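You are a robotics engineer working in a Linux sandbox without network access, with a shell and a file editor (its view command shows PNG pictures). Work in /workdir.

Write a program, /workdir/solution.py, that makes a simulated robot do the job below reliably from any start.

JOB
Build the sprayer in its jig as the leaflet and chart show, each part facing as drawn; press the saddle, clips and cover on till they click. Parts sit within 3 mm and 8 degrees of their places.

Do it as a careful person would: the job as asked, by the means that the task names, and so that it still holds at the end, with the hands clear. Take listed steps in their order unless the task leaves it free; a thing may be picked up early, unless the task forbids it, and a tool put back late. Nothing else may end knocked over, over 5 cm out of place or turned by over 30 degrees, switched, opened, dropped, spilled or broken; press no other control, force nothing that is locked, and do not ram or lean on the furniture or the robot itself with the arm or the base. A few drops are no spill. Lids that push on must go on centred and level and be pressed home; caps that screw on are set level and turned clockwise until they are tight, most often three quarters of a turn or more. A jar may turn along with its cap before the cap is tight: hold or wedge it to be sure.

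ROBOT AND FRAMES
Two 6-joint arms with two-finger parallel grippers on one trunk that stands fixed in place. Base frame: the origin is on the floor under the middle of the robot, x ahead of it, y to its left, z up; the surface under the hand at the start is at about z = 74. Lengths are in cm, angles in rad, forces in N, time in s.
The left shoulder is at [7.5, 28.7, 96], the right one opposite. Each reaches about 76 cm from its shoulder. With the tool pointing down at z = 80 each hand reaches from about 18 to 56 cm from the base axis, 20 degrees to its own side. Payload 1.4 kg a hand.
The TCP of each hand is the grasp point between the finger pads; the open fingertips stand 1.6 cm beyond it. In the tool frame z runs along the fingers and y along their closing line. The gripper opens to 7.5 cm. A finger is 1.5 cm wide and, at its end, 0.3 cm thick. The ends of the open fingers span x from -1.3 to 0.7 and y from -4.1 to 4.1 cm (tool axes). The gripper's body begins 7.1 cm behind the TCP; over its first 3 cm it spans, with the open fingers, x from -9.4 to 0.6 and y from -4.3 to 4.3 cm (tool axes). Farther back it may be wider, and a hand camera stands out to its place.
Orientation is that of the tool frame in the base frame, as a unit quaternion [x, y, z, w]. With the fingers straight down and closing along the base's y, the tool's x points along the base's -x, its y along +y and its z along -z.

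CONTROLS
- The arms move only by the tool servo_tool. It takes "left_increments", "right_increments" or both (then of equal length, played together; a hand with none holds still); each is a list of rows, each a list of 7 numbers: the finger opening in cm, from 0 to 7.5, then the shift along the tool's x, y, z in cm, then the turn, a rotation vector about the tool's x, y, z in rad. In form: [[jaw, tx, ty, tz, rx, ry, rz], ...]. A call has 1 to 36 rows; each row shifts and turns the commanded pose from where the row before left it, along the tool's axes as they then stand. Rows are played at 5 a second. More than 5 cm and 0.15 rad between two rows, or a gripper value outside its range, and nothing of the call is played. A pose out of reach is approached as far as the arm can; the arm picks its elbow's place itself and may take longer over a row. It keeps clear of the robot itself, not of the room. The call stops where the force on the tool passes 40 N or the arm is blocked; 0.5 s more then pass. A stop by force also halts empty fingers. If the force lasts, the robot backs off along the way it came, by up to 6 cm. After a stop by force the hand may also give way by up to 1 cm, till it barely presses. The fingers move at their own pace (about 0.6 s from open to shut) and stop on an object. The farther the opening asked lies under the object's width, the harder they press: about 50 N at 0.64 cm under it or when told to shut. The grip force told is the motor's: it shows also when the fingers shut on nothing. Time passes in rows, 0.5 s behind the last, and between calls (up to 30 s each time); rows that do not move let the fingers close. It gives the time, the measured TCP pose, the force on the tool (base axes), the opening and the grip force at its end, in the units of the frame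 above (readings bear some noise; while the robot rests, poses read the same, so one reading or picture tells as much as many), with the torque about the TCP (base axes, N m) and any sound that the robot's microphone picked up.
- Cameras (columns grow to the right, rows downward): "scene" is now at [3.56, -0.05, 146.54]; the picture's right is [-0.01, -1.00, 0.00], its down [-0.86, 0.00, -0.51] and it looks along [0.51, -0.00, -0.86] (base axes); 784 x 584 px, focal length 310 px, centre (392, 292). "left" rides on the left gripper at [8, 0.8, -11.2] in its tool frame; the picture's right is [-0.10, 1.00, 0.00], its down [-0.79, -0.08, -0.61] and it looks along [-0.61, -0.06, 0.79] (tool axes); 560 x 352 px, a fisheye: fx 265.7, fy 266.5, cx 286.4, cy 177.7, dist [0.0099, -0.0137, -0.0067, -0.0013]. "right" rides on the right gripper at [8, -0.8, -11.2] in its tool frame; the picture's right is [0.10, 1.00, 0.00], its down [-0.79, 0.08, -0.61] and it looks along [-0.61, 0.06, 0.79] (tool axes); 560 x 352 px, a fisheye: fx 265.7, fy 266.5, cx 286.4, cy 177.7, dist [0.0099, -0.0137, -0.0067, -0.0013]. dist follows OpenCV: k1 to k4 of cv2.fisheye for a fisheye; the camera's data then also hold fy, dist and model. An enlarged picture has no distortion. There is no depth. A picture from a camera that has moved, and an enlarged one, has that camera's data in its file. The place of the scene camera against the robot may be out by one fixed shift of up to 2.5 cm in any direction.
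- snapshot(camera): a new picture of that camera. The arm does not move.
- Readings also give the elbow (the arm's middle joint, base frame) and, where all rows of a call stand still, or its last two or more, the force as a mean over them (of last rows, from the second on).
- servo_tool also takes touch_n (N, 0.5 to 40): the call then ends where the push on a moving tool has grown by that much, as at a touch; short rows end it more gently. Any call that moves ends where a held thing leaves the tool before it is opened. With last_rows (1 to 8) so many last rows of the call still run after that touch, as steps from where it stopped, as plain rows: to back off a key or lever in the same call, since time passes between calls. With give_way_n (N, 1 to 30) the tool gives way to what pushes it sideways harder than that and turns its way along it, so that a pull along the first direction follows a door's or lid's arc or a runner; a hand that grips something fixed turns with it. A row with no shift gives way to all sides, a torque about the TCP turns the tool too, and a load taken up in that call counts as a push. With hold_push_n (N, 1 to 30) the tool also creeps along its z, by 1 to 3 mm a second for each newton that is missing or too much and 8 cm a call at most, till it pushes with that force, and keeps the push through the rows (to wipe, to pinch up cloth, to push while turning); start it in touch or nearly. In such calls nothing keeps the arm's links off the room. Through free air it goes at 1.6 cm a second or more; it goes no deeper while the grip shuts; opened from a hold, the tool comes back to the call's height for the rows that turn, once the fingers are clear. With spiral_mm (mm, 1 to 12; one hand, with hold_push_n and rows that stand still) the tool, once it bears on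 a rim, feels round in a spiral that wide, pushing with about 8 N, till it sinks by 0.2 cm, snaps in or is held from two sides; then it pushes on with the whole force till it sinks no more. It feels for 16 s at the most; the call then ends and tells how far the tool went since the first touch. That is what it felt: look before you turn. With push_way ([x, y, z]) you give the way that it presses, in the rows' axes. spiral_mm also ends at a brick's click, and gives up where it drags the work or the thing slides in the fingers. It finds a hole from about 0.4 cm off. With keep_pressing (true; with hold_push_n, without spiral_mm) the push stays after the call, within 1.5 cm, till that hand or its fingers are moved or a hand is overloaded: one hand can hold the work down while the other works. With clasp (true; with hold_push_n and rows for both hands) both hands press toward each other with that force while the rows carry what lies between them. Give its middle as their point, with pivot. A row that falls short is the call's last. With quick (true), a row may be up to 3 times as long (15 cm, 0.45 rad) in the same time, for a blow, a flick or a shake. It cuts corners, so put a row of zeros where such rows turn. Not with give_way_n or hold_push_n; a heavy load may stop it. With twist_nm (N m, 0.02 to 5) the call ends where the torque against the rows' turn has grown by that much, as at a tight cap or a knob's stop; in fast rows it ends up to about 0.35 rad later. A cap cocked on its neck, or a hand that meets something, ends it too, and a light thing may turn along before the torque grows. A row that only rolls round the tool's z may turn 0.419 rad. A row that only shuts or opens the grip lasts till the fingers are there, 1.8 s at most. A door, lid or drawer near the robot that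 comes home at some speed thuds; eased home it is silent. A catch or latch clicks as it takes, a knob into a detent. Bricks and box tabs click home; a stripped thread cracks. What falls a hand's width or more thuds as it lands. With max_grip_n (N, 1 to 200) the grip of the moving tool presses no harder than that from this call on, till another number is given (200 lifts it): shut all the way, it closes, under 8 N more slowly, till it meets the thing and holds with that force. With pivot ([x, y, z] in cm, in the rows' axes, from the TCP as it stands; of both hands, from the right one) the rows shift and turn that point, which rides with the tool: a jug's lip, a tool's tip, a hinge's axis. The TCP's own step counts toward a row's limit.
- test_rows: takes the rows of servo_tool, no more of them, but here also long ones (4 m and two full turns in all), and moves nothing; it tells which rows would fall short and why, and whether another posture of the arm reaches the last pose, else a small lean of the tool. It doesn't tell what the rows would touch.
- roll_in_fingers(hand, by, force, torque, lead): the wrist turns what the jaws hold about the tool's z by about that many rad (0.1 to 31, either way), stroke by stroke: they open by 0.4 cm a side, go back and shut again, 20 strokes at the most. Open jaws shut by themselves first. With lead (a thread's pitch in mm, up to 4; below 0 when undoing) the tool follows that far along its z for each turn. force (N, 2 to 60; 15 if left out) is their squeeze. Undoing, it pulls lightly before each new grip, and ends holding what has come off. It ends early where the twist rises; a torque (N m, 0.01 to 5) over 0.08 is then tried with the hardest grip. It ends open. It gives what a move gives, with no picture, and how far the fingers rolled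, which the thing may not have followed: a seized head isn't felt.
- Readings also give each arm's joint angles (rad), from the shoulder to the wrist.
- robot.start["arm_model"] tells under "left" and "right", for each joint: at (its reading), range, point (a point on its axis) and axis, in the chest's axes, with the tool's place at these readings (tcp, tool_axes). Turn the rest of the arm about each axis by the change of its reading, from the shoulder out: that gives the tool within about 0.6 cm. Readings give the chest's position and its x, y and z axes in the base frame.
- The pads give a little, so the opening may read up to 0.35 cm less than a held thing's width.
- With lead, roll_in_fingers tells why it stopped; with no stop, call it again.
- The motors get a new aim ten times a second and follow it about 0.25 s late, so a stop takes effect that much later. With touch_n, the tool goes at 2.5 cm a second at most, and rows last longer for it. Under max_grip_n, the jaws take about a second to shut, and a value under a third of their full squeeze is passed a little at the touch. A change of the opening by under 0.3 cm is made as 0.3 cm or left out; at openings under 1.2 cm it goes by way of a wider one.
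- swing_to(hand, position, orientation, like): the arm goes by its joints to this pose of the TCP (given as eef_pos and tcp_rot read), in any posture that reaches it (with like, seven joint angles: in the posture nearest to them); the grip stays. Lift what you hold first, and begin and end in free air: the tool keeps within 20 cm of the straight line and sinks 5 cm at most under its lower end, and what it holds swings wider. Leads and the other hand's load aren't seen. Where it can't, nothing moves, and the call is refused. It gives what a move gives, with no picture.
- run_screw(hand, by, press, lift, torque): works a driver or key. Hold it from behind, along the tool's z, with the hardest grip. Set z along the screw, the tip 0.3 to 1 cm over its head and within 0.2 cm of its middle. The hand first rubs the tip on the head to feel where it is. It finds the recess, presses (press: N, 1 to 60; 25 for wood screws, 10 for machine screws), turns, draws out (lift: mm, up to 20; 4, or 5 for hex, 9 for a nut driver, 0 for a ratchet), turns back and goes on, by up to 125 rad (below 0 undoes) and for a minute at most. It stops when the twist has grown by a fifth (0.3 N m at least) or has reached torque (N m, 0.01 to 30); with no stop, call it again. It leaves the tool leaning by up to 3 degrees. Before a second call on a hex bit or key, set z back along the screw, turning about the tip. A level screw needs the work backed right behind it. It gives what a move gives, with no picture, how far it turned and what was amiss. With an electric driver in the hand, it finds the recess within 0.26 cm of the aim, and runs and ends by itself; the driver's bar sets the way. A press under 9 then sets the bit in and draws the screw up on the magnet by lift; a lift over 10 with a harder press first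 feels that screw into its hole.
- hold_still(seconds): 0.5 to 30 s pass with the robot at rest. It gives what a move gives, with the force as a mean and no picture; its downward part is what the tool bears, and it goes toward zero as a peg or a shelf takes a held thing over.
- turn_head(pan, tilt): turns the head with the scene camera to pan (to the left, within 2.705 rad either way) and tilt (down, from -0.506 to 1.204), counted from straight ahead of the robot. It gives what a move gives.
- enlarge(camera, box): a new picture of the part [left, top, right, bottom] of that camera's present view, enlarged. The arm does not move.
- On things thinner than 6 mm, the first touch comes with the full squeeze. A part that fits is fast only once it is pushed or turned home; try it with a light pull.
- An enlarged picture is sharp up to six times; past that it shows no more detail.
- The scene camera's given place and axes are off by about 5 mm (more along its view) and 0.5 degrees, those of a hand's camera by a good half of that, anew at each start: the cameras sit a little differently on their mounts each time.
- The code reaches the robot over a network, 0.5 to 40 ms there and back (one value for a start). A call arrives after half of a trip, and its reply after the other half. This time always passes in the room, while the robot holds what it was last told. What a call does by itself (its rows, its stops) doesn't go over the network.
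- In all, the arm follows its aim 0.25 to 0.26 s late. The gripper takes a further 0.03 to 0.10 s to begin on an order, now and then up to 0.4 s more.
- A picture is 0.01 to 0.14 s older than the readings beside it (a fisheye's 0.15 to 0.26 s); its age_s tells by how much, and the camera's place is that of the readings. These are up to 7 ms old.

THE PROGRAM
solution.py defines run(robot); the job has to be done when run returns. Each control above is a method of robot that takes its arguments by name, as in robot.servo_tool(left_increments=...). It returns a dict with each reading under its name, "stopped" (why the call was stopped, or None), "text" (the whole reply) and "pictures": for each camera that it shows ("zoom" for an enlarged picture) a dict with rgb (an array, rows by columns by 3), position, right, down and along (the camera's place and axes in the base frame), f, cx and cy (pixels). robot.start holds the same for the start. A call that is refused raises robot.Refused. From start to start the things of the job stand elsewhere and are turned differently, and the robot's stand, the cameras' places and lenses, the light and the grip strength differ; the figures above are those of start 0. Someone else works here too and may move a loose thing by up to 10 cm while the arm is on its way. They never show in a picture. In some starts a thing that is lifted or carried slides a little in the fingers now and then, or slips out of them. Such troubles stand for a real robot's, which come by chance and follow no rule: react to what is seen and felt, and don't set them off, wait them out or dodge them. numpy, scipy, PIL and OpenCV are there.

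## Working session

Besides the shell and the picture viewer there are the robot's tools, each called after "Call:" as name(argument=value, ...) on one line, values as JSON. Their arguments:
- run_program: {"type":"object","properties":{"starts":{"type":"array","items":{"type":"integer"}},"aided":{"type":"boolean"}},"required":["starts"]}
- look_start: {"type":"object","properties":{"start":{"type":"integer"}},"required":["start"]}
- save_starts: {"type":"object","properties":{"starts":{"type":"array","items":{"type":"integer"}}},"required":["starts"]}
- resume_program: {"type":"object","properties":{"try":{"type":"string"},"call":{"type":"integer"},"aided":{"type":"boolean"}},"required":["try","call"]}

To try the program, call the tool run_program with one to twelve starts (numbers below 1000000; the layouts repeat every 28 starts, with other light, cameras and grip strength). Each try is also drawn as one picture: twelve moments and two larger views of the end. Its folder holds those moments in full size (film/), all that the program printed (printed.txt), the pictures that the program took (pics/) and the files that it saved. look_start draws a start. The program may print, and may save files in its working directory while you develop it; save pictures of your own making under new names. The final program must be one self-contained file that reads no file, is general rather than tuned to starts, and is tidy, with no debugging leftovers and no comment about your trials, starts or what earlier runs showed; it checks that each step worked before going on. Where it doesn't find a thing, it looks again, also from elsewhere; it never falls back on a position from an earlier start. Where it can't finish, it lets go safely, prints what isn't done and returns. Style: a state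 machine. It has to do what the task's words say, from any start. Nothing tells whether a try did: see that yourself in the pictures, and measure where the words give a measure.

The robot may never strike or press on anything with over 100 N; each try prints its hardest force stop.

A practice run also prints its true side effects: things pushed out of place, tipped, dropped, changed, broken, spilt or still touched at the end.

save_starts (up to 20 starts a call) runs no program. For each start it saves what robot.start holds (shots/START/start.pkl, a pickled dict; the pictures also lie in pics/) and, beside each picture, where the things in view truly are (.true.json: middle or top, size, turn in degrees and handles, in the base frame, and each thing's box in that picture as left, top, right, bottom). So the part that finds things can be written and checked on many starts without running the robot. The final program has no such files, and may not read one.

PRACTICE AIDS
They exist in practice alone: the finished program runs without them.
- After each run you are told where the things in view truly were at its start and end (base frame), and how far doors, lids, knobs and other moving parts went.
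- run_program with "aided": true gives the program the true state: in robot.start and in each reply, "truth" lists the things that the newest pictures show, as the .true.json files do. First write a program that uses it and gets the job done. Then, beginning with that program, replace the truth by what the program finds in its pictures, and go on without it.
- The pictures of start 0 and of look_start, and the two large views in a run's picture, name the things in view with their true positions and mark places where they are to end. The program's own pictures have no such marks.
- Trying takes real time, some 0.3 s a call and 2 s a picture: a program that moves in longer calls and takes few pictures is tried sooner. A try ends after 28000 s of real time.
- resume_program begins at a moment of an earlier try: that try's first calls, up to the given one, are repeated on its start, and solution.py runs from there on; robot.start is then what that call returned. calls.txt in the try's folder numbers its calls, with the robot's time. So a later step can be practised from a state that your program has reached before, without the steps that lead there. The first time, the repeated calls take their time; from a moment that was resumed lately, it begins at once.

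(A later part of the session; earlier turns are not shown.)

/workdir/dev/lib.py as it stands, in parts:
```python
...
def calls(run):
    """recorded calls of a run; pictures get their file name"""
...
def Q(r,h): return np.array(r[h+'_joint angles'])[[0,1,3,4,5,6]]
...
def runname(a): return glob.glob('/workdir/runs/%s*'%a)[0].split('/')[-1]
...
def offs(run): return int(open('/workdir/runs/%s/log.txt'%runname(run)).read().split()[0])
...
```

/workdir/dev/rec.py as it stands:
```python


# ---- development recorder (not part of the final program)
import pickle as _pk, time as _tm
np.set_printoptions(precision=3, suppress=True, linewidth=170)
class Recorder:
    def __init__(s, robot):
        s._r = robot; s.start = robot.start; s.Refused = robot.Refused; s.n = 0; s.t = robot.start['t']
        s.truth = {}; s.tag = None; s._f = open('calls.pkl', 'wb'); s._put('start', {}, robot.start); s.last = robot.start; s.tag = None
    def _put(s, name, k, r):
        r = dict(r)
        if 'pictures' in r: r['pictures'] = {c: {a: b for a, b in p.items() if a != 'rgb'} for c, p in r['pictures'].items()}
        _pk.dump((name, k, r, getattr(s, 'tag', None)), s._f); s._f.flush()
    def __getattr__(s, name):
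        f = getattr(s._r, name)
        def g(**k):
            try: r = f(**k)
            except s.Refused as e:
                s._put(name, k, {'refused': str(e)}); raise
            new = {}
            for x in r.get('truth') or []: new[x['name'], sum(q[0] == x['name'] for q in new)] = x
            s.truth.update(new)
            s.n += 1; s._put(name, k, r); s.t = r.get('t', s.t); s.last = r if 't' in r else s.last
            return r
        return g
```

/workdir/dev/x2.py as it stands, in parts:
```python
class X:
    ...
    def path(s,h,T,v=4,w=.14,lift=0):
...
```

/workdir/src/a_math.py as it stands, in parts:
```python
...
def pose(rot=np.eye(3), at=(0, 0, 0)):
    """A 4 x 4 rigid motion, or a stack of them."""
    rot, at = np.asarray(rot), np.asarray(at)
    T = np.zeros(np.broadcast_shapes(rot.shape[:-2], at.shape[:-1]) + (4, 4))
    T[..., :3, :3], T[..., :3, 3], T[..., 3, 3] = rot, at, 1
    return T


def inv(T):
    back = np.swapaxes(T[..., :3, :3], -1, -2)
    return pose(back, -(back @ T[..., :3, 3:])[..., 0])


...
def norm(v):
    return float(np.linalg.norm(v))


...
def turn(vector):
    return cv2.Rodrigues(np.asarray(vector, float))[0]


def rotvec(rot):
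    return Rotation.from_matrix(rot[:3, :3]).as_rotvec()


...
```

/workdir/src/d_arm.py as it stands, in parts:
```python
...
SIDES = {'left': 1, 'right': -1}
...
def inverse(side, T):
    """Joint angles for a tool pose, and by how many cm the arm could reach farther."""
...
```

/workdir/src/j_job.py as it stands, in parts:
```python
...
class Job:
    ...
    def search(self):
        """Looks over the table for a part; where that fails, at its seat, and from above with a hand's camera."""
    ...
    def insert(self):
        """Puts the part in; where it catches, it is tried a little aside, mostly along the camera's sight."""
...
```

```bash
cd /workdir; cat src/i_hand.py src/d_arm.py
```

```text
# ---------------------------------------------------------------- moving an arm and looking with its camera

# For each joint: its backlash, how far its friction lets it trail its command, and its stiffness in N cm.
PLAY = np.array([0.002, 0, 0, 0, 0.002, 0])
TRAIL = np.array([0.002, 0.0065, 0.005, 0.004, 0.004, 0.003])
STIFFNESS = np.array([8000, 8000, 8000, 1000, 1000, 1000])
LEANS = np.array([moved(pose(), np.r_[0, 0, 0, angle * DEG * unit(axis)], 0.8 * EZ)
                  for angle in range(8) for axis in itertools.product((0, -1, 1), repeat=3) if any(axis)])


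class Stopped(Exception):
    """A move did not run to its end."""


class Arm:
    """One arm. Its poses are corrected by the calibration, and near the work by a bias that the camera measures."""

    def __init__(self, robot, name):
        self.robot, self.name, self.side = robot, name, SIDES[name]
        self.offsets, self.mount, self.bias = np.zeros(6), camera_mount(self.side), pose()
        lens = robot.start['pictures'][name]
        self.lens = lens['f'], np.array([lens['cx'], lens['cy']]), np.array(lens['rgb'].shape[1::-1])
        self.links = None
        self.read(robot.start)
        self.command = self.motors
        self.jaw, self.parked, self.clicks = WIDE_OPEN, False, 0

    def read(self, reply):
        """Takes the joint angles, refined by the finer reading of the tool's place."""
        angles = np.delete(reply[self.name + '_joint angles'], 2)
        place = np.array(reply[self.name + '_eef_pos'])
        J = jacobian(self.side, angles, place)[:3]
        miss = place - forward(self.side, angles)[:3, 3]
        self.motors = angles + J.T @ np.linalg.solve(J @ J.T + 200 * np.eye(3), miss)
        self.links = self.motors if self.links is None else np.clip(self.links, self.motors - PLAY, self.motors + PLAY)
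        self.gap, self.force = reply[self.name + '_finger_gap'], np.array(reply[self.name + '_contact_force'])

    @property
    def joints(self):
        return self.links + sag(self.side, self.links) + self.offsets

    @property
    def T(self):
        return self.bias @ forward(self.side, self.joints)

    def send(self, rows, **options):
        for first in range(0, len(rows), 36):
            reply = self.robot.servo_tool(**{self.name + '_increments': rows[first:first + 36]}, **options)
            self.read(reply)
            self.clicks += len(re.findall('snap|click', str(reply.get('heard'))))
            note_reply(reply)  #dev
            if reply['stopped'] or 'out of reach' in reply['text']:
                self.command = self.motors
                raise Stopped(reply['stopped'])

    def resume(self):
        """After a stop, lets the arm and the fingers come to rest."""
        self.send([[self.jaw] + [0.0] * 6] * 4)
        self.command = self.motors

    def play(self, commands, pace, rest=1):
        """Commands the motors through these angles, easing in and out, at up to pace cm a row."""
        commands = np.vstack([self.command, np.clip(commands, JOINT_LO + 0.03, JOINT_HI - 0.03)])
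        tools = forward(self.side, commands)
        cost = [max(norm(step[:3, 3]) / pace, norm(rotvec(step)) / min(0.12, 0.06 * pace), 1e-6)
                for step in inv(tools[:-1]) @ tools[1:]]
        marks, count = np.r_[0, np.cumsum(cost)], math.ceil(sum(cost))
        speeds = np.r_[0.3, 0.7, np.ones(count - 2), 0.7, 0.3] if count > 1 else np.ones(1)
        times = np.r_[0, np.cumsum(speeds)] * marks[-1] / speeds.sum()
        tools = forward(self.side, np.stack([np.interp(times, marks, angles) for angles in commands.T], 1))
        rows = [[self.jaw, *step[:3, 3].tolist(), *rotvec(step).tolist()] for step in inv(tools[:-1]) @ tools[1:]]
        self.command, self.parked = commands[-1], False
        self.send(rows + [[self.jaw] + [0.0] * 6] * rest)

    def follow(self, waypoints, pace, learn=0.0):
        """Moves the joints through these angles; each first takes up its backlash and its friction.

        In free air, a share of what they miss is learnt as an error in where their command is believed to be.
        """
        lead = self.motors - self.links + np.clip(self.command - self.motors, -TRAIL, TRAIL)
        commands, last = [], self.links
        for links in waypoints - self.offsets - sag(self.side, waypoints - self.offsets):
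            lead = np.where(np.abs(links - last) > 2e-4, np.sign(links - last) * (TRAIL + 0.8 * PLAY), lead)
            commands += [last + lead] * (not commands) + [links + lead]
            last = links
        self.play(commands, pace)
        self.command = self.command - learn * np.clip(last - self.links, -0.008, 0.008)

    def attainable(self, goal):
        """The goal, leaned about the fingertips as little as it takes for the arm to reach it."""
        tools = goal @ LEANS
        return tools[reachable(self.side, inv(self.bias) @ tools).argmax()]

    def relax(self):
        """Takes back whatever push the command still has."""
        self.play([self.motors + np.clip(self.command - self.motors, -TRAIL, TRAIL)], 1.0, 0)

    def line(self, goal, pace=1.2, learn=0.0):
        """Moves the tool in a straight line."""
        start, goal = self.T, self.attainable(goal)
        tools = np.array([blend(start, goal, f) for f in np.linspace(0, 1, 2 + int(norm((goal - start)[:3, 3])))[1:]])
        self.follow(inverse(self.side, inv(self.bias) @ tools)[0], pace, learn)

    def wrist_turn(self, shift, yaw=0.0):
        """The turn of the last three joints that shifts the tool over the table and turns it about the vertical."""
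        J = jacobian(self.side, self.joints, self.T[:3, 3])[[0, 1, 5], 3:] * [[1], [1], [8]]
        return np.r_[0, 0, 0, np.linalg.solve(J.T @ J + 2 * np.eye(3), J.T @ [shift[0], shift[1], 8 * yaw])]

    def steer(self, goal, within, learn=0.0):
        """Turns the wrist till the tool is over the goal, unless it is already; tells whether it was."""
        error = twist_between(self.T, goal, self.T[:3, 3])
        there = norm(error[:2]) < within and abs(error[5]) < within / 6
        if not there:
            self.follow((self.joints + self.wrist_turn(error, error[5]))[None], 1.0, learn)
        return there

    def settle(self, goal, within=0.05, height=0.15):
        """Corrects the tool's place till it is at the goal; the last bit is left to the wrist."""
        goal = self.attainable(goal)
        for _ in range(5):
            error = twist_between(self.T, goal, goal[:3, 3])
            if abs(error[2]) > height or norm(error[:2]) > 0.35 or norm(error[3:5]) > 0.025:
                self.line(goal, learn=0.4)
            elif self.steer(goal, within, 0.6):
                return

    def reach(self, goal, within=0.05, height=0.15):
        self.line(goal)
        self.settle(goal, within, height)

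    def travel(self, goal, relief, load=np.zeros((0, 3)), clearance=2.0):
        """Swings to a pose by the joints, lifting the hand and its load over what stands in the way."""
        self.bias = pose()
        goal = self.attainable(goal)
        fingers = [finger_cloud(gap, 0, FINGER_CORNERS) for gap in (self.gap, self.jaw)]
        cloud = np.vstack([BODY_POINTS[self.side], *fingers, load])
        share = np.linspace(0, 1, 61)[:, None]
        direct = forward(self.side, self.joints + share * (inverse(self.side, goal)[0] - self.joints))
        inward = unit((shoulder(self.side) - direct[:, :3, 3]) * (1, 1, 0)) * np.sin(np.pi * share)
        routes = []
        for pull in (0, 5, 10, 15):
            tools = shifted(direct, pull * inward)
            lift = np.maximum(0, relief.sunk(apply(tools, cloud), 1.2) + clearance)
            routes.append((lift.max() + 0.2 * pull, tools, lift))
        _, tools, lift = min(routes, key=lambda route: route[0])
        height = np.pad(tools[:, 2, 3] + lift, 1, 'edge')
        height = np.max([height[:-2], height[1:-1], height[2:]], 0)
        tools[:, 2, 3] = np.minimum(np.maximum.accumulate(height), np.maximum.accumulate(height[::-1])[::-1])
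        self.follow(inverse(self.side, np.concatenate([tools, [goal]]))[0], 3.0 if len(load) else 4.2, 0.3)
        if norm((self.T - goal)[:3, 3]) > 1.0:
            note('TRAVEL MISS', (self.T - goal)[:3, 3])  #dev
            self.resume()

    def park(self, relief):
        """Moves the hand out of the other's way and out of the scene camera's view."""
        if not self.parked:
            self.travel(pose(DOWN, (24, 58 * self.side, 100)), relief, clearance=4.0)
            self.parked = True

    def set_jaw(self, opening, force=None):
        self.jaw = float(np.clip(opening, 0, WIDE_OPEN))
        self.send([[self.jaw] + [0.0] * 6] * 3, **({'max_grip_n': force} if force else {}))

    def push(self, force, point, pace=0.8):
        """Sets the command as far beyond the present one as it takes to press on a point with this force."""
        torques = jacobian(self.side, self.joints, point)[:3].T @ force
        self.play(self.command + np.linspace(0, 1, 5)[1:, None] * torques / STIFFNESS, pace, 2)

    def press(self, point, force):
        """Presses down on a point, harder step by step, till something clicks or this force is reached."""
        touching, self.clicks = self.command, 0
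        try:
            for _ in range(math.ceil(force / 4)):
                if not self.clicks and self.force[2] < force:
                    self.push(-4.0 * EZ, point)
                    note('push', (self.T[:3, 3] - point), self.force, self.clicks)  #dev
        except Stopped:
            self.resume()
        self.play([touching], 1.0)
        return self.clicks > 0

    def correct(self, change, view):
        """Takes it that the hand, and the view that it has just taken, truly lie changed by so much."""
        self.bias, view.T = change @ self.bias, change @ view.T
        view.others[-1] = self.hand()

    def hand(self):
        return hand_solid(max(self.gap, 0)), self.T

    def camera(self):
        return self.T @ self.mount

    def look(self, point, radius, others):
        """An enlarged view of what lies within a radius of a point, with the things known to be in it."""
        to = apply(inv(self.camera()), point)
        f, centre, size = self.lens
        half = np.array([f * min(0.62, math.atan(radius / norm(to))), 10])
        centre = np.clip(centre + f * angle_between(to, EZ) * unit(to[:2]), half, size - half)
        box = np.rint(np.r_[centre - half, centre + half]).astype(int).tolist()
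        view = View.of(self.robot.enlarge(camera=self.name, box=box)['pictures']['zoom'])
        view.T, view.others = self.camera(), others + [self.hand()]
        return view


# ---------------------------------------------------------------- calibration

Glimpse = namedtuple('Glimpse', 'arm links whiten camera')


class Calibration:
    """Finds the joints' offsets, the cameras' mounts and the jig's place from views of the jig and the fingers."""
    POSTURES = [(15, 0, 0, 12), (5, 0, 55, 11), (20, 0, -60, 10), (35, 0, 10, 8), (0, 18, -35, 8), (25, -15, 85, 8),
                (30, 15, -90, 8), (-10, -15, 15, 8), (25, 0, 35, 9), (25, 0, -30, 9), (40, 0, 60, 9), (40, 0, -60, 9)]
    JIG_SCALE = 0.993
    DOUBT = np.r_[np.tile(np.repeat([0.035, 0.25, 0.006], [6, 3, 3]), 2), 2.0, 2.0, 0.015]

    def __init__(self, arms, bench):
        self.arms, self.bench, self.first_guess = arms, bench, bench.jig
        self.jig_views, self.finger_views = [], []
        self.unknowns = np.zeros(len(self.DOUBT))

    def viewpoints(self, arm):
        """Poses over the jig, turned many ways, from which the hand's camera looks at it."""
        for tilt, roll, yaw, height in self.POSTURES:
            middle = self.bench.jig[:3, 3]
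            heading = math.atan2(*(middle - shoulder(arm.side))[1::-1])
            rot = rz(heading) @ ry(-tilt * DEG) @ rx(arm.side * roll * DEG) @ rz(arm.side * yaw * DEG) @ DOWN
            camera = pose(rot, height * EZ) @ camera_mount(arm.side)
            aim = camera[:3, 3] - camera[:3, 2] * camera[2, 3] / camera[2, 2]
            T = pose(rot, middle - 0.7 * aim + height * EZ)
            q, slack = inverse(arm.side, T)
            if slack > 1.5 and np.minimum(q - JOINT_LO, JOINT_HI - q).min() > 0.12:
                yield T

    def observe(self, arm):
        """Measures the jig and the fingers from where the arm stands; tells whether the jig was found."""
        jig = self.bench.jig
        view = arm.look(jig[:3, 3], 15, [(TABLE, pose()), (JIG, jig)])
        hand, view.others = view.others[2], [view.others[0], view.others[2]]
        small, tcp = view.cut(np.zeros(2), view.size, 0.5), arm.T[:3, 3]
        fit = fit_pose(JIG, jig, [small], spread(2.5, 0.08), reach=1.5, pivot=tcp, search=3.5, most=400)
        for reach, picture in ((0.6, small), (0.2, view)):
            fit = fit_pose(JIG, fit.T, [picture], spread(2.5, 0.08), reach=reach, pivot=tcp)
        if fit.score < 0.45:
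            return False
        links, camera = arm.joints - arm.offsets, inv(fit.T) @ view.T
        camera[:3, 3] *= self.JIG_SCALE
        self.jig_views.append(Glimpse(arm, links, self.whitener(fit, 0.05, 0.002), camera))
        view.others = [(TABLE, pose()), (JIG, fit.T)]
        fit = fit_pose(*hand, [view], spread(0.4, 0.02), reach=0.25, pivot=tcp, search=0.6)
        if fit.score > 0.5 and fit.count > 20:
            self.finger_views.append(Glimpse(arm, links, self.whitener(fit, 0.1, 0.03), inv(fit.T) @ view.T))
        self.solve()
        return True

    @staticmethod
    def whitener(fit, shift, rot):
        return np.linalg.inv(np.linalg.cholesky(np.linalg.inv(fit.info) + np.linalg.inv(spread(shift, rot))))

    def adopt(self, unknowns):
        for arm, own in zip(self.arms.values(), unknowns[:24].reshape(2, 12)):
            arm.offsets, arm.mount = own[:6], camera_mount(arm.side) @ pose(turn(own[9:]), own[6:9])
        self.bench.jig = moved(self.first_guess, np.r_[unknowns[24:26], 0, 0, 0, unknowns[26]], self.first_guess[:3, 3])

    def misfits(self, unknowns):
        self.adopt(unknowns)
        rows = []
        for views in (self.jig_views, self.finger_views):
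            for arm, links, whiten, camera in views:
                tool = forward(arm.side, links + arm.offsets)
                seen = (self.bench.jig if views is self.jig_views else tool) @ camera
                rows.append(whiten @ twist_between(tool @ arm.mount, seen, tool[:3, 3]))
        return np.array(rows)

    def solve(self):
        weights = 1.0
        for _ in range(3):
            misfits = self.misfits(self.unknowns)
            slopes = np.stack([((self.misfits(self.unknowns + 0.01 * step) - misfits) * weights).ravel() / 0.01
                               for step in np.diag(self.DOUBT)], 1)
            change = np.linalg.solve(slopes.T @ slopes + np.eye(len(self.DOUBT)),
                                     -slopes.T @ (misfits * weights).ravel() - self.unknowns / self.DOUBT)
            self.unknowns = self.unknowns + change * self.DOUBT
            weights = 1 / np.sqrt(1 + (self.misfits(self.unknowns) ** 2).sum(1, keepdims=True) / 25)
# ---------------------------------------------------------------- arm kinematics

SIDES = {'left': 1, 'right': -1}
DOWN = np.diag([-1.0, 1.0, -1.0])
JOINT_LO = np.array([-2.583, -1.535, 0.035, -1.535, 0.035, -2.059])
JOINT_HI = np.array([3.019, 2.059, 3.054, 1.535, 3.106, 2.059])
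UPPER_ARM, FOREARM, CRANK = 26.4, math.hypot(24.5, 6), math.atan2(6, 24.5)
LEAST_BEND = 0.12
WRIST_TO_TCP = np.array([-4.4, 0, -16.63])


def shoulder(side):
    return np.array([6, 30 * side, 96.0])


def chain(side, q):
    """The tool's pose, and a point on and the direction of each joint's axis."""
    q = np.asarray(q)
    rot = rz(-side * q[..., 0])
    points = [shoulder(side) + 0 * rot[..., 0], shoulder(side) + 2 * rot[..., 0]]
    axes = [-side * rot[..., 2]] + [rot[..., 1]] * 3
    for angle, link in ((q[..., 1], (0, 0, UPPER_ARM)), (q[..., 2] - np.pi / 2, (24.5, 0, 6)),
                        (q[..., 3] - np.pi / 2, (0, 0, -7.4))):
        rot = rot @ ry(angle)
        points.append(points[-1] + rot @ link)
    axes.append(side * rot[..., 0])
    rot = rot @ rx(side * (q[..., 4] - np.pi / 2)) @ rz(side * q[..., 5])
    T = pose(rot @ DOWN, points[-1] + rot @ WRIST_TO_TCP)
    return T, np.stack(points + points[-1:], -2), np.stack(axes + [side * rot[..., 2]], -2)


def forward(side, q):
    return chain(side, q)[0]


def jacobian(side, q, point):
    """The twist about a point that each joint gives the tool."""
    _, points, axes = chain(side, q)
    return np.r_[np.cross(axes, point - points).T, axes.T]


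def inverse(side, T):
    """Joint angles for a tool pose, and by how many cm the arm could reach farther."""
    rot = T[..., :3, :3] @ DOWN
    x, y, z = np.moveaxis(T[..., :3, 3] - rot @ WRIST_TO_TCP - shoulder(side), -1, 0)
    heading = np.arctan2(y, x)
    local = rz(-heading) @ rot
    pitch = np.arctan2(local[..., 0, 2], local[..., 2, 2])
    out, up = np.hypot(x, y) - 2 + 7.4 * np.sin(pitch), z + 7.4 * np.cos(pitch)
    span = np.hypot(out, up)
    bend = np.arccos(np.clip((span ** 2 - UPPER_ARM ** 2 - FOREARM ** 2) / (2 * UPPER_ARM * FOREARM),
                             -1, math.cos(LEAST_BEND)))
    lean = np.arctan2(out, up) - np.arctan2(FOREARM * np.sin(bend), UPPER_ARM + FOREARM * np.cos(bend))
    q = np.stack([-side * heading, lean, bend + CRANK, pitch + np.pi - lean - bend - CRANK,
                  np.pi / 2 - side * np.arcsin(np.clip(local[..., 1, 2], -1, 1)),
                  side * np.arctan2(local[..., 1, 0], local[..., 1, 1])], -1)
    return q, UPPER_ARM + FOREARM - span


def sag(side, q):
    """By how much the links hang under the motors' angles; it is the shoulder that gives under the arm's weight."""
    lever = np.linalg.norm((apply(forward(side, q), (-3, 0, -12)) - shoulder(side))[..., :2], axis=-1)
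    return np.multiply.outer(lever - 40, (0, 2.3e-4, 0, 0, 0, 0))


def reachable(side, T):
    q, slack = inverse(side, T)
    return (slack > 0.25) & (np.minimum(q - JOINT_LO, JOINT_HI - q).min(-1) > 0.035)
```

```bash
cd /workdir; cat dev/lg.sh; cat dev/mk.sh; dev/lg.sh 027_start11 930 1400 | cut -c1-200 | head -230
```

```text
#!/bin/bash
# lg.sh RUN from to [extra-filter]
awk -v a=$2 -v b=$3 '/^[0-9]/{n=$1} n>=a&&n<=b' /workdir/runs/$1*/log.txt | grep -v " step \|^[0-9]* t=.* \(choose\|carry\|grasp\|approach\|plan\|release\|accept\) ${4:+\|$4}" | sed 's/ real=[0-9]*//; s/ s-\?[0-9.]*%//; s/^    */ /; s/-0\.00\+ /0 /g; s/\([0-9]\.[0-9]\)0\([] ]\)/\1\2/g; s/\b0\.\([0-9]\)/.\1/g' | cut -c1-130
#!/bin/bash
# dev build; usage: mk.sh '{"stop":...}'
cd /workdir
echo "${1:-{\}}" > dev/opt.json
rm -f dev/halt
( echo "import os; os.environ['OMP_NUM_THREADS']=os.environ['OPENBLAS_NUM_THREADS']='1'"; cat src/[a-z]_*.py dev/rec.py dev/notes.py ) > solution.py
python3 -c "import ast;ast.parse(open('solution.py').read())" && python3 -m pyflakes solution.py 2>/dev/null | head
 gap 1.14 1.2 F [-.4 -.1 .7]
 937 held .86 [.2 -.03 -.07] [.0 .6 .2] n87
938 t=1384 align motor saddle
 939 held .69 [.17 -.01 .05] [.3 .3 -.4] n94
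 940 base .78 [.28 -.17 .04] [.0 .1 -.4] n569
 align [.39 -.3 -.66] [.29 -.16 -.71]
 942 held .75 [.001 -.003 .005] [-.1 .1 .0] n91
 942 base .82 [.024 .065 -.001] [0 0 .1] n230
 align [.019 .035 -.028] [-.12 -.08 .06]
942 t=1386 insert motor saddle
 push [.05 .0 .12] [.1 -1.0 4.0]
 947 held .74 [-.001 .000 -.001] [0 0 .000] n93
 947 base .83 [-.02 .02 -.1] [.0 .1 .0] n204
 inserted rise .0 [.07 -.02 .22]
 released 2.04 [-.038 .016 .038]
 TRUTH motor saddle [.2 .06 .14] yaw -1 tilt 0
951 t=1400 check motor saddle
 953 base .76 [-.02 -.05 .12] [0 0 -.1] n728
 956 base .73 [.09 -.03 -.11] [.0 .1 -.4] n680
 956 placed0 .8 [-.02 0 .16] [-.2 -.4 -.1] n371
 CHECK motor saddle .16 .49
956 t=1405 press motor saddle
 press left [65.96 8.15 81.44] t30 az-20 r29 sl2.3
 959 base .67 [.24 .01 -.1] [.0 .2 -.5] n910
 touch [.27 -.09 .16] [2.0 .6 .9]
 push [-.29 -.18 1.59] [-1.7 .7 5.8] 0
 push [-.43 -.14 1.35] [1.1 -.5 8.4] 0
 REPLY 1426.8 stopped in row 9 (left hand): the arm was blocked (hand on something outside); the commanded pose is now the measure
 TRUTH motor saddle [.1 -.04 .14] yaw -1 tilt 0
970 t=1432 check motor saddle
 972 base .74 [-.032 -.063 .063] [-.1 .1 -.1] n933
 975 base .76 [.04 -.19 -.1] [0 .2 -.5] n677
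 975 placed0 .75 [-.03 -.02 .15] [.1 -.2 -.2] n378
 CHECK motor saddle .16 .28
975 t=1440 press motor saddle
 TRAVEL MISS [-.57 .26 -1.16]
 press left [65.95 8.12 81.44] t30 az-20 r29 sl2.3
 979 base .7 [.22 .01 -.11] [0 .2 -.5] n919
 touch [.29 -.05 .29] [7.8 -3.2 .9]
 push [-.25 -.14 1.62] [.7 -.8 5.0] 0
 push [-.36 -.08 1.41] [-2.3 -.2 8.1] 0
 REPLY 1462.9 stopped in row 9 (left hand): the arm was blocked (hand on something outside); the commanded pose is now the measure
 TRUTH motor saddle [.2 -.04 .14] yaw -1 tilt 0
990 t=1469 check motor saddle
 992 base .74 [-.02 -.11 .04] [-.1 0 -.1] n923
 995 base .77 [.03 -.19 -.05] [.0 .1 -.6] n685
 995 placed0 .73 [.01 -.03 .15] [.1 -.2 -.1] n384
 CHECK motor saddle .16 .27
995 t=1477 press motor saddle
 TRAVEL MISS [-.56 .25 -.87]
 press left [65.99 8.11 81.44] t30 az-20 r29 sl2.3
 999 base .7 [.21 -.03 -.13] [.0 .3 -.5] n906
 touch [.27 -.07 .18] [.5 -.7 1.4]
 push [-.22 -.21 1.64] [1.8 -.1 4.1] 0
 push [-.3 -.13 1.39] [-1.2 .3 8.7] 0
 REPLY 1503.6 stopped in row 9 (left hand): the arm was blocked (hand on something outside); the commanded pose is now the measure
 TRUTH motor saddle [.1 -.04 .14] yaw 1 tilt 0
1013 t=1510 check motor saddle
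 1015 base .74 [.004 -.047 .061] [-.1 0 -.1] n935
 1018 base .75 [.07 -.19 -.12] [0 .2 -.7] n676
 1018 placed0 .74 [-.03 -.02 .15] [0 -.2 1.3] n345
 CHECK motor saddle .16 1.36
 FINAL motor saddle [.1 -.04 .14] yaw 1 tilt 0
 R w1.5 c4.1 [64.7 -40.7 76.16] t37 az-2 r0 sl4.9 -> [55.75 2.62 80.06] t38 az-1 r0 sl3.0 seat
 TRAVEL MISS [-.16 -.14 1.04]
 1022 sight .64 [-.02 .22 -.2] [-.7 .3 .1] 
 1025 sight .64 [.1 -.01 .13] [-.1 -.1 -.1] 
 reach [.4 0 .54] [-1.2 -.1 -.2] open 1.80
 reach again [-.035 -.034 .024] [-.1 .3 -.2]
 gap 1.41 1.51 F [.9 -.8 .0]
 1040 held .73 [.23 .01 .3] [.2 .2 -.3] n324
1041 t=1554 align vented cover
 1042 held .6 [.013 -.009 -.028] [.1 .1 .0] n325
 1042 base .34 [-.01 -.14 .04] [.1 -.1 -.1] n209
 1042 base .49 [.23 -.14 .09] [.0 .6 -.4] n200
 1042 base .79 [.28 -.12 .02] [.1 .1 -.1] n262
 align [.69 .11 -.58] [.44 -.7 -.39]
 1045 held .57 [-.007 .004 .017] [-.1 0 -.1] n323
 1045 base .56 [-.14 .14 .04] [-.1 .1 -.4] n184
 align [-.16 .11 .15] [.02 .28 -.38]
 1051 held .62 [.000 .003 -.002] [0 .000 -.000] n328
 1051 base .57 [.05 -.09 .06] [-.1 .0 -.2] n213
 align [.0 -.22 .06] [-.38 .11 -.13]
 1055 held .61 [.005 -.004 -.008] [.000 .000 .000] n327
 1055 base .54 [.009 .028 .008] [.1 .1 .0] n188
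 align [.04 .08 .14] [.59 .5 .24]
1058 t=1570 insert vented cover
 push [-.01 -.02 .16] [.0 -.2 .8]
 push [.032 -.050 .089] [.6 .8 2.5]
 1068 held .61 [-.014 .007 .019] [-.1 .0 -.1] n317
 1068 base .61 [.03 .02 .09] [.0 -.1 -.0] n78
 inserted rise .0 [.025 -.063 -.007]
 released 2.31 [.048 .040 .029]
 TRUTH vented cover [.1 .07 .21] yaw -1 tilt 0
1072 t=1590 check vented cover
 1073 base .35 [.07 .07 .12] [0 -.3 .2] n51
 1073 base .47 [.077 .023 -.058] [1.2 -1.2 -1.1] n56
 1073 base .81 [-.074 -.070 -.040] [.0 0 .6] n378
 1075 base .32 [.13 .12 -.03] [.1 -.3 -.6] n52
 1075 base .34 [.14 -.05 .41] [-1.3 .0 -1.4] n178
 1075 base .75 [-.08 .03 -.2] [.0 -.2 .0] n290
 1075 placed0 .75 [.0 .01 .25] [.1 .1 -.7] n781
 CHECK vented cover .25 .75
1075 t=1597 mend vented cover
1075 t=1597 press vented cover
 press left [61.88 2.76 81.74] t40 az-15 r0 sl2.8
 1078 base .56 [.12 -.14 .22] [.4 .3 -.2] n80
 touch [.19 -.1 .16] [-1.3 1.5 -.5]
 push [-.53 .07 1.37] [1.8 -.1 4.1] 0
 push [-.6 .1 1.18] [1.9 -.3 6.6] 0
 push [-.69 .11 1.0] [1.1 -.1 11.3] 0
 REPLY 1627.9 stopped in row 9 (left hand): the arm was blocked (hand on something outside); the commanded pose is now the measure
 TRUTH vented cover [.0 .07 .21] yaw -1 tilt 0
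 press right [65.65 -4.75 82.27] t45 az23 r0 sl2.3
 1095 base .34 [.1 -.01 .04] [.1 -.1 -.0] n130
 1095 base .37 [-.03 -.33 .28] [.9 .5 -.1] n124
 1095 base .57 [.1 -.17 .07] [.6 -.2 -.5] n199
 touch [-.021 -.062 -.029] [-.4 .0 -.2]
 push [-.64 -.33 1.24] [1.6 1.0 5.6] 0
 push [-.7 -.37 1.06] [-1.1 .0 8.2] 0
 REPLY 1659.5 stopped in row 9 (right hand): the arm was blocked (hand on something outside); the commanded pose is now the measur
 TRUTH vented cover [.0 -.03 .21] yaw 0 tilt 0
 TRAVEL MISS [-.41 .25 -1.32]
 press left [66.1 7.37 82.63] t30 az-20 r29 sl1.8
 1112 base .5 [.14 -.14 .16] [.4 .0 -.2] n127
 1112 base .53 [.12 -.25 .19] [2.0 .3 .3] n97
 1112 base .75 [.15 .06 -.12] [-.4 .1 -.1] n167
 touch [.002 .013 .016] [-2.9 .9 1.7]
 push [-.4 -.16 1.45] [.8 .5 5.3] 0
 push [-.5 -.13 1.18] [-1.5 .3 8.1] 0
 REPLY 1691.2 stopped in row 9 (left hand): the arm was blocked (hand on something outside); the commanded pose is now the measure
 TRUTH vented cover [.0 .07 .21] yaw 0 tilt 0
 press left [52.4 5.75 81.83] t15 az-28 r0 sl2.2
 1127 base .54 [.02 -.09 .23] [-.2 -.3 -.5] n61
 touch [-.25 .13 -.24] [1.1 -.9 1.9]
 push [-.22 .05 1.31] [-1.4 .5 4.7] 0
 push [-.23 .05 1.21] [1.2 -.8 9.5] 0
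 push [-.26 .07 1.12] [1.1 -.6 13.0] 0
 push [-.29 .07 1.03] [1.0 -.4 16.4] 0
 push [-.32 .1 .95] [2.4 -.5 19.3] 0
 push [-.5 .18 .72] [.5 .0 23.6] 0
 push [-.56 .21 .62] [.5 -.5 28.1] 0
 REPLY 1726.3 stopped in row 6 (left hand): the arm was blocked (hand on something outside); the commanded pose is now the measure
 TRUTH vented cover [.0 .07 .21] yaw 0 tilt 0
1146 t=1732 check vented cover
 1147 base .7 [.15 -.01 .08] [.5 .9 .1] n109
 TRAVEL MISS [-.59 -.12 -1.62]
 1150 base .6 [-.11 .04 .09] [.3 -.4 -.6] n122
 1150 placed0 .82 [.0 .11 .06] [-.5 -.1 .1] n622
 CHECK vented cover .05 .52
1150 t=1738 press vented cover
 press left [62.3 3.01 81.64] t25 az-26 r24 sl1.7
 1152 base .4 [.15 -.19 .06] [-.2 -.3 -.6] n32
 1152 base .46 [.06 -.57 .06] [.8 .5 .3] n49
 1152 base .74 [.075 -.059 .075] [-.6 -.2 -.0] n200
 touch [.12 -.11 .34] [.9 .1 .5]
 push [-.11 .21 1.68] [-1.5 1.1 4.0] 0
 push [-.18 .25 1.49] [-1.5 .7 6.9] 0
 push [-.32 .28 1.27] [1.0 -.8 13.5] 0
 REPLY 1765.6 stopped in row 9 (left hand): the arm was blocked (hand on something outside); the commanded pose is now the measure
 TRUTH vented cover [.0 -.03 .21] yaw 0 tilt 0
 TRAVEL MISS [-.73 -.27 -.99]
 press right [65.7 -4.63 82.15] t45 az23 r0 sl2.2
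 1170 base .32 [-.09 -.45 .26] [1.5 -.1 .4] n118
 1170 base .25 [-.27 -.51 .4] [.4 1.4 .3] n208
 1170 base .55 [.09 -.19 .06] [.3 -.3 -.6] n196
 touch [.21 .07 -.01] [-9.1 -3.5 1.4]
 push [-.37 -.25 1.36] [1.3 .7 3.7] 0
 push [-.33 -.36 1.15] [.8 1.1 9.9] 0
 REPLY 1799.8 stopped in row 9 (right hand): the arm was blocked (hand on something outside); the commanded pose is now the measur
 TRUTH vented cover [.0 .07 .21] yaw 0 tilt 0
 TRAVEL MISS [-.68 -.12 -1.2]
 press left [65.98 7.49 82.39] t30 az-20 r29 sl2.0
 1187 base .34 [.12 .14 -.05] [0 .2 .2] n61
 1187 base .41 [.41 .54 -.75] [-4.0 3.3 .1] n102
 1187 base .52 [-.01 .07 -.1] [.0 -.4 -.4] n179
 touch [.23 -.04 .2] [-.1 .2 2.2]
 push [-.27 -.19 1.67] [.7 -.1 6.7] 0
 push [-.37 -.11 1.42] [1.1 .4 9.9] 0
 REPLY 1829.8 stopped in row 9 (left hand): the arm was blocked (hand on something outside); the commanded pose is now the measure
 TRUTH vented cover [.0 .07 .21] yaw 0 tilt 0
 press left [52.31 5.66 81.57] t15 az-28 r0 sl2.3
 1199 base .5 [.17 -.13 -.12] [.0 -.1 -.2] n28
 1199 base .7 [-.01 -.12 -.13] [-.1 -1.6 -.6] n27
 touch [-.09 .06 .33] [.3 -.5 4.5]
 push [-.05 .02 1.88] [-5.1 1.6 6.7] 0
 push [-.07 -.01 1.8] [.0 .2 11.4] 0
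 push [-.09 .01 1.72] [-.6 .6 14.4] 0
 push [-.12 .01 1.62] [.8 .8 18.1] 0
 push [-.18 .03 1.51] [-.5 -.1 21.6] 0
 push [-.31 .1 1.25] [-.1 .5 25.6] 0
 REPLY 1863.0 stopped in row 7 (left hand): the arm was blocked (hand on something outside); the commanded pose is now the measure
 TRUTH vented cover [.0 .07 .21] yaw 0 tilt 0
1217 t=1868 check vented cover
 1218 base .72 [.04 .06 .23] [-.2 1.0 .3] n117
 TRAVEL MISS [-.3 .15 -1.59]
 1221 base .6 [.0 .17 -.08] [-.1 -.4 -.2] n73
 1221 placed0 .8 [.11 .04 .18] [-.1 .5 -.0] n636
 CHECK vented cover .14 .49
1221 t=1874 press vented cover
 press left [62.08 2.52 81.71] t25 az-26 r24 sl1.7
 1223 base .63 [.068 -.076 -.025] [.4 -.5 -.5] n109
 touch [.16 .04 .34] [-1.9 .7 -.8]
 push [-.23 -.05 1.71] [2.0 -.5 3.9] 0
 push [-.28 .01 1.54] [.8 -.9 7.6] 0
 push [-.44 .07 1.31] [-1.0 -.4 11.1] 0
 REPLY 1893.7 stopped in row 9 (left hand): the arm was blocked (hand on something outside); the commanded pose is now the measure
 TRUTH vented cover [.0 .07 .21] yaw 0 tilt 0
 TRAVEL MISS [.01 -.03 1.49]
 press right [65.71 -4.65 82.13] t45 az23 r0 sl2.2
 1237 base .43 [.05 -.23 .1] [1.0 .2 -.4] n87
 1237 base .32 [-.33 -.62 .37] [1.0 .7 .5] n204
 1237 base .57 [.1 -.21 .06] [.3 -.3 -.7] n198
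 touch [-.031 -.071 .025] [-9.2 -3.0 2.1]
 push [-.61 -.35 1.4] [-.9 -.1 5.3] 0
 push [-.68 -.38 1.18] [.3 .2 8.8] 0
 REPLY 1926.4 stopped in row 9 (right hand): the arm was blocked (hand on something outside); the commanded pose is now the measur
 TRUTH vented cover [.0 -.03 .21] yaw 0 tilt 0
 press left [66.01 7.47 82.46] t30 az-20 r29 sl1.9
 1253 base .56 [.09 .24 -.12] [-.9 .0 .4] n140
 touch [.12 -.03 .17] [-.3 -.8 .2]
 push [-.34 -.15 1.58] [-.9 .1 4.5] 0
 push [-.41 -.06 1.36] [-.7 -.5 7.5] 0
 REPLY 1953.5 stopped in row 9 (left hand): the arm was blocked (hand on something outside); the commanded pose is now the measure
 TRUTH vented cover [.1 .07 .21] yaw 0 tilt 0
 press left [52.33 5.68 81.76] t15 az-28 r0 sl2.2
 1265 base .56 [.16 -.13 -.04] [0 0 -.2] n25
 touch [-.15 .09 .23] [-2.8 1.3 .2]
 push [-.08 .03 1.7] [-2.9 .9 3.1] 0
 push [-.12 .03 1.6] [.3 -.9 7.8] 0
```

```bash
cd /workdir; sed -n 1,200p dev/lib.py | head -120; grep -c blocked runs/02[4-7]*/log.txt | grep -v ":0"
```

```text
import glob as _g
for _f in sorted(_g.glob('/workdir/src/[a-z]_*.py')):
    exec(compile(open(_f).read(),_f,'exec'))
from util import load,save,sheet,runpics
import json,pickle,time
np.set_printoptions(precision=3,suppress=True,linewidth=170)
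def draw(view,things,k=1,col=(255,0,0),img=None,gain=1):
    im=cv2.resize(np.clip(view.raw*np.float32(view.gain)*gain,0,255).astype(np.uint8),None,fx=k,fy=k,interpolation=cv2.INTER_CUBIC) if img is None else img
    for s,T in things:
        e=visible_edges(s,T,view,step=2.5/k,most=9000)
        for p in e.pixels:
            u,v=np.round((p+.5)*k-.5).astype(int)
            if 0<=u<im.shape[1] and 0<=v<im.shape[0]: im[v,u]=col
    return im
def bundle(build,par,free,obs,reaches=(.3,.2,.12,.08,.05,.04),psig=.3,verbose=True,others=None):
    """obs: list of [view,T,info,Tmean]; refines poses and model parameters"""
    p0=dict(par);free=list(free);m=len(free)
    for reach in reaches:
        S=build(par);dE=np.stack([(build({**par,k:par[k]+1e-3}).edges-S.edges)/1e-3 for k in free]) if m else np.zeros((0,)+S.edges.shape)
        sets=[]
        for o in obs:
            v,T=o[0],o[1];e=visible_edges(S,T,v,step=3,most=2500)
            if len(e.pixels)<5: sets.append(None);continue
            piv=apply(T,S.middle);J=edge_jacobian(v,e,piv)
            d=dE[:,e.index,0]*(1-e.along[:,None])+dE[:,e.index,1]*e.along[:,None]
            Jp=np.einsum('knj,nj->nk',d@T[:3,:3].T,J[:,:3])
            px=max(3,reach*v.scale(e.points.mean(0)))
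            sets.append((e,np.c_[J,Jp],px,piv,*edge_evidence(v,e,px)))
        n=6*len(obs)+m;x=np.zeros(n)
        for share in (.6,.5,.42,.35,.3,.27,.27):
            H=np.eye(n)*1e-6;g=np.zeros(n);sc=[]
            H[n-m:,n-m:]+=np.eye(m)/psig**2;g[n-m:]-=np.array([par[k]-p0[k] for k in free])/psig**2
            for i,s in enumerate(sets):
                if s is None: sc.append(0);continue
                e,J,px,piv,pl,st=s;ix=np.r_[6*i:6*i+6,n-m:n];sg=max(.8,share*px)
                su,of,tot=matched(pl,st,J@x[ix],sg);w=e.weights*su/(4*sg*sg)
                H[np.ix_(ix,ix)]+=J.T@(w[:,None]*J);g[ix]+=J.T@(w*of)
                H[6*i:6*i+6,6*i:6*i+6]+=obs[i][2];g[6*i:6*i+6]-=obs[i][2]@twist_between(obs[i][3],obs[i][1],piv)
                sc.append(e.weights@np.minimum(1,1.6*matched(pl,st,J@x[ix],1.3)[2])/e.weights.sum())
            x=np.linalg.solve(H,g)
        for i,s in enumerate(sets):
            if s: obs[i][1]=moved(obs[i][1],x[6*i:6*i+6],s[3])
        for k,dx in zip(free,x[n-m:]): par[k]+=dx
    sd=np.sqrt(np.diag(np.linalg.inv(H)))[n-m:]
    if verbose:
        print('scores',np.round(sc,2));print(', '.join('%s=%.3f%s'%(k,par[k],'' if s<.02 else '(%.2f)'%s) for k,s in zip(free,sd)))
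    return par
def autogain(rgb):
    c=cv2.blur(rgb,(5,5))[::4,::4].reshape(-1,3).astype(np.float32)/255
    u,v=chroma(c);m=(v-u>.4)&(v-u<1.0)&(np.abs(u+v)<.3)
    if m.sum()<50: return np.ones(3)
    return np.ones(3)*np.clip(.3/np.median(c[m].mean(1)),.6,1.5)
def V(f):
    return View.of(load(f))
def calls(run):
    """recorded calls of a run; pictures get their file name"""
    import os
    d=f'/workdir/runs/{run}';L=[];f=open(d+'/calls.pkl','rb')
    while True:
        try:L.append(pickle.load(f))
        except EOFError:break
    fs=sorted((f for f in _g.glob(d+'/pics/*.png') if '/000_' not in f),key=lambda f:int(f.split('/')[-1].split('_')[0]))
    if L[0][2]['t']>0: fs=fs[len(fs)-sum(len(r.get('pictures',{})) for _,_,r,_ in L[1:]):]
    fs=iter(fs)
    for n,(name,k,r,tag) in enumerate(L):
        for c,p in r.get('pictures',{}).items(): p['file']=next(fs,None) if n else f'{d}/pics/000_{c}.png'
    return L
def pic(p):
    from PIL import Image
    return dict(p,rgb=np.array(Image.open(p['file']).convert('RGB')))
def Q(r,h): return np.array(r[h+'_joint angles'])[[0,1,3,4,5,6]]
def mosaic_view(run,k=0):
    L=calls(runname(run));truth={}
    for n,a,r,t in [c for c in L[1:] if c[0]=='enlarge' and c[1]['camera']=='scene'][8*k:8*k+8]:
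        for x in r.get('truth') or []: truth[x['name'],tuple(x['centre'])]=x
    return scene_of(run,k),list(truth.values())
import glob
def runname(a): return glob.glob('/workdir/runs/%s*'%a)[0].split('/')[-1]
def fits(run):
    f=open('/workdir/runs/%s/fits.pkl'%runname(run),'rb');L=[]
    while True:
        try:L.append(pickle.load(f))
        except EOFError:return L
class Recorder: pass
_tm=time;_pk=pickle
exec(open('/workdir/dev/notes.py').read())
def note(*a): print('   ',*map(_fmt,a))
def state(run,n):
    fs=sorted(_g.glob('/workdir/runs/%s/states/*.pkl'%runname(run)))
    return load_state([f for f in fs if int(f[-9:-4])<=n][-1],None)[0]
def offs(run): return int(open('/workdir/runs/%s/log.txt'%runname(run)).read().split()[0])
_C={}
def view_of(run,n,what=None):
    """the view of a logged fit, and its record"""
    run=runname(run)
    if run not in _C:_C[run]=calls(run),fits(run)
    L,F=_C[run];f=[f for f in F if f[0]==n and what in(None,f[1])][0]
    v=View.of(pic(L[n-offs(run)][2]['pictures']['zoom']));v.T=f[6];v.others=[(TABLE,pose()),(hand_solid(max(f[10],0)),f[9])]
    return v,f
def scene_of(run,k=0):
    L=calls(runname(run));tiles=[r['pictures']['zoom'] for n,a,r,t in L[1:] if n=='enlarge' and a['camera']=='scene'][8*k:8*k+8];tiles=[pic(t) for t in tiles]
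    v=View.of(dict(tiles[0],rgb=np.vstack([np.hstack([t['rgb'] for t in tiles[:4]]),np.hstack([t['rgb'] for t in tiles[4:8]])])))
    v.T=View.of(pic([r['pictures']['scene'] for n,a,r,t in L[1:] if n=='snapshot'][k])).T
    return v
class Replay:
    """a robot that gives the recorded replies in their order"""
    class Refused(Exception): pass
    def __init__(s,run):
        s.L=calls(runname(run));s.n=0;s.start=s._r(0);s.t=0;s.truth={}
    def _r(s,n):
        r=dict(s.L[n][2]);r['pictures']={c:pic(p) for c,p in r.get('pictures',{}).items()};return r
    def __getattr__(s,name):
        def g(**k):
            s.n+=1;assert s.L[s.n][0]==name,(s.n,name,s.L[s.n][0]);return s._r(s.n)
        return g
runs/025_start10/log.txt:2
runs/025_start3/log.txt:4
runs/026_start3/log.txt:4
runs/027_start11/log.txt:15
```

```bash
cd /workdir/dev; cat > m_block.py <<'E'
from lib import *
import sys
def P(r,h):
    from scipy.spatial.transform import Rotation as R
    return pose(R.from_quat(r[h+'_tcp_rot']).as_matrix(),r[h+'_eef_pos'])
for run in sys.argv[1:]:
    L=calls(runname(run));cmd={h:P(L[0][2],h) for h in SIDES};o=offs(run);prev=L[0][2]
    for n,(name,k,r,tag) in enumerate(L):
        if name!='servo_tool':continue
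        for h in SIDES:
            rows=k.get(h+'_increments')
            if not rows:continue
            c0=cmd[h]
            m=re.search(r'stopped in row (\d+)',r['text'])
            for row in rows[:int(m.group(1)) if m else 99]:
                cmd[h]=cmd[h]@pose(turn(np.array(row[4:])),row[1:4])
            s=SIDES[h]
            def show(c,r,w):
                T=P(r,h);q=Q(r,h);qc=inverse(s,c)[0];qm=inverse(s,T)[0]
                print(run,n+o,w,'pos %.1f rot %.2f'%(norm((c-T)[:3,3]),norm(rotvec(inv(T)@c))),'dq',np.round(qc-qm,3),'q',np.round(qc,2),'sl %.1f'%inverse(s,c)[1],'F',r[h+'_contact_force'][2])
            if r['stopped'] and 'blocked' in r['stopped']:
                show(cmd[h],prev,'BLOCK r%s/%d'%(m.group(1),len(rows)))
            elif r[h+'_contact_force'][2]>17 and not r['stopped'] and 0: show(cmd[h],r,'ok')
            if r['stopped'] or 'out of reach' in r['text']: cmd[h]=P(r,h)
        prev=r
E
python3 m_block.py 025_start10 025_start3 026_start3 027_start11 2>&1 | cut -c1-190; python3 - <<'E'
import sys; sys.path.insert(0,'/workdir/dev')
import os; os.chdir('/workdir/dev')
from lib import *
L=calls(runname('027_start11'))
for n,(name,k,r,tag) in enumerate(L):
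    if r.get('stopped') and 'blocked' in r['stopped']:
        print(r['text'][:900]);print(np.round(k['left_increments'],3));break
E
```

```text
025_start10 2038 BLOCK r4/7 pos 15.8 rot 0.41 dq [ 0.006  0.21   0.095  0.108 -0.012  0.004] q [0.39 1.32 0.91 0.98 1.54 0.06] sl 2.9 F 26.8
025_start3 943 BLOCK r5/7 pos 14.1 rot 0.36 dq [-0.002  0.202  0.094  0.057  0.05   0.012] q [ 0.5   1.29  0.94  1.21  1.3  -1.57] sl 3.1 F 27.6
025_start3 1026 BLOCK r7/7 pos 11.4 rot 0.27 dq [-0.002  0.174  0.067  0.027 -0.015  0.001] q [0.53 1.3  0.83 1.05 1.59 0.03] sl 2.2 F 25.3
026_start3 636 BLOCK r8/8 pos 14.0 rot 0.45 dq [ 0.003  0.118  0.074  0.247 -0.125  0.003] q [0.91 0.88 1.86 0.18 2.14 0.6 ] sl 16.0 F 14.2
026_start3 741 BLOCK r8/8 pos 13.1 rot 0.43 dq [-0.005  0.112  0.08   0.211 -0.14  -0.015] q [0.98 0.81 1.97 0.12 2.19 0.63] sl 18.2 F 14.9
026_start3 841 BLOCK r8/8 pos 15.7 rot 0.49 dq [0.008 0.148 0.108 0.167 0.242 0.01 ] q [ 0.34  1.05  1.5   0.65  1.04 -1.05] sl 9.9 F 21.3
026_start3 869 BLOCK r7/7 pos 12.3 rot 0.29 dq [-0.002  0.172  0.098  0.015  0.028 -0.03 ] q [0.48 1.26 0.97 1.   1.65 0.49] sl 3.4 F 26.2
027_start11 966 BLOCK r9/9 pos 11.6 rot 0.31 dq [ 0.001  0.102  0.049  0.157  0.046 -0.023] q [0.25 1.29 0.85 0.77 1.56 1.79] sl 2.4 F 8.4
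027_start11 986 BLOCK r9/9 pos 10.6 rot 0.27 dq [ 0.003  0.103  0.033  0.136  0.03  -0.017] q [0.26 1.3  0.82 0.76 1.55 1.79] sl 2.1 F 8.1
027_start11 1009 BLOCK r9/9 pos 10.5 rot 0.27 dq [ 0.002  0.109  0.024  0.132  0.029 -0.021] q [0.26 1.31 0.8  0.76 1.55 1.79] sl 2.0 F 8.7
027_start11 1089 BLOCK r9/9 pos 12.0 rot 0.33 dq [ 0.     0.11   0.058  0.16  -0.035  0.003] q [0.47 1.25 0.89 0.65 1.66 0.22] sl 2.7 F 11.3
027_start11 1105 BLOCK r9/9 pos 12.1 rot 0.33 dq [ 0.007  0.076  0.085  0.17   0.015 -0.003] q [0.4  1.23 0.93 0.5  1.56 0.05] sl 3.0 F 8.2
027_start11 1122 BLOCK r9/9 pos 10.1 rot 0.27 dq [ 0.006  0.085  0.05   0.132  0.039 -0.016] q [0.27 1.28 0.79 0.8  1.55 1.8 ] sl 1.9 F 8.1
027_start11 1142 BLOCK r6/7 pos 13.1 rot 0.32 dq [-0.001  0.216  0.043  0.065 -0.012  0.002] q [0.46 1.29 0.9  1.02 1.53 0.05] sl 2.8 F 28.1
027_start11 1163 BLOCK r9/9 pos 11.7 rot 0.34 dq [ 0.001  0.109  0.04   0.18  -0.064  0.024] q [ 0.51  1.29  0.8   0.93  1.51 -1.68] sl 2.0 F 13.5
027_start11 1180 BLOCK r9/9 pos 11.1 rot 0.30 dq [ 0.003  0.102  0.028  0.166 -0.008  0.003] q [0.4  1.27 0.85 0.49 1.56 0.05] sl 2.4 F 9.9
027_start11 1194 BLOCK r9/9 pos 10.6 rot 0.29 dq [-0.002  0.099  0.03   0.149  0.064 -0.019] q [0.26 1.27 0.84 0.77 1.58 1.8 ] sl 2.3 F 9.9
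027_start11 1213 BLOCK r7/7 pos 12.4 rot 0.29 dq [-0.002  0.18   0.083  0.023 -0.02  -0.002] q [0.47 1.24 0.97 0.94 1.54 0.04] sl 3.4 F 25.6
027_start11 1230 BLOCK r9/9 pos 11.3 rot 0.32 dq [ 0.001  0.108  0.031  0.18   0.05  -0.023] q [0.37 1.29 0.78 0.94 1.6  1.78] sl 1.9 F 11.1
027_start11 1247 BLOCK r9/9 pos 11.1 rot 0.29 dq [-0.003  0.099  0.04   0.152  0.008  0.   ] q [0.39 1.25 0.88 0.47 1.57 0.04] sl 2.7 F 8.8
027_start11 1260 BLOCK r9/9 pos 10.5 rot 0.27 dq [ 0.007  0.093  0.053  0.12   0.029 -0.016] q [0.26 1.27 0.85 0.75 1.53 1.81] sl 2.4 F 7.5
027_start11 1280 BLOCK r7/7 pos 12.7 rot 0.30 dq [-0.001  0.2    0.06   0.04  -0.011 -0.004] q [0.47 1.29 0.88 1.01 1.54 0.05] sl 2.6 F 25.6
t: 1426.8
left_eef_pos: [67.51, 8.66, 82.12]
left_tcp_rot: [-0.672, 0.685, -0.257, 0.11]
left_contact_force: [-1.7, 0.4, 0.1]
left_mean force: [0.35, -0.5, 12.69]
left_ft_torque: [-0.08, -0.03, 0.02]
left_finger_gap: 0.39
left_gripper_force: 0.1
left_joint angles: [0.25, 1.187, 0.0, 0.796, 0.595, 1.496, 1.822]
left_elbow: [31.7, 23.5, 105.89]
right_eef_pos: [24.73, -58.36, 99.89]
right_tcp_rot: [0.023, 1.0, -0.005, 0.017]
right_contact_force: [0.4, 0.0, 0.4]
right_mean force: [0.32, -0.57, 0.16]
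right_ft_torque: [0.01, -0.02, 0.01]
right_finger_gap: 4.44
right_gripper_force: 0.1
right_joint angles: [-0.899, 0.349, 0.0, 1.332, 1.431, 1.552, -0.853]
right_elbow: [12.9, -38.6, 120.81]
left joints allow a turn about the tool's z of: [0.524, -0.175]
chest position: [0.0, -0.01, 96.0]
chest axes: [[1.0, 0.0, 0.0], [0.0, 1.0, 0.0], [0.0, 0.0, 1.0]]
head pan, tilt: [0.0, 1.0]
stops so far: 1
sto
[[ 0.45  -0.062  0.179  0.12  -0.006 -0.002  0.   ]
 [ 0.45  -0.144  0.419  0.279 -0.013 -0.005  0.001]
 [ 0.45  -0.204  0.598  0.399 -0.019 -0.008  0.001]
 [ 0.45  -0.202  0.597  0.402 -0.019 -0.008  0.001]
 [ 0.45  -0.199  0.596  0.405 -0.019 -0.008  0.001]
 [ 0.45  -0.138  0.416  0.286 -0.013 -0.005  0.001]
 [ 0.45  -0.058  0.177  0.124 -0.006 -0.002  0.   ]
 [ 0.45   0.     0.     0.     0.     0.     0.   ]
 [ 0.45   0.     0.     0.     0.     0.     0.   ]]
```

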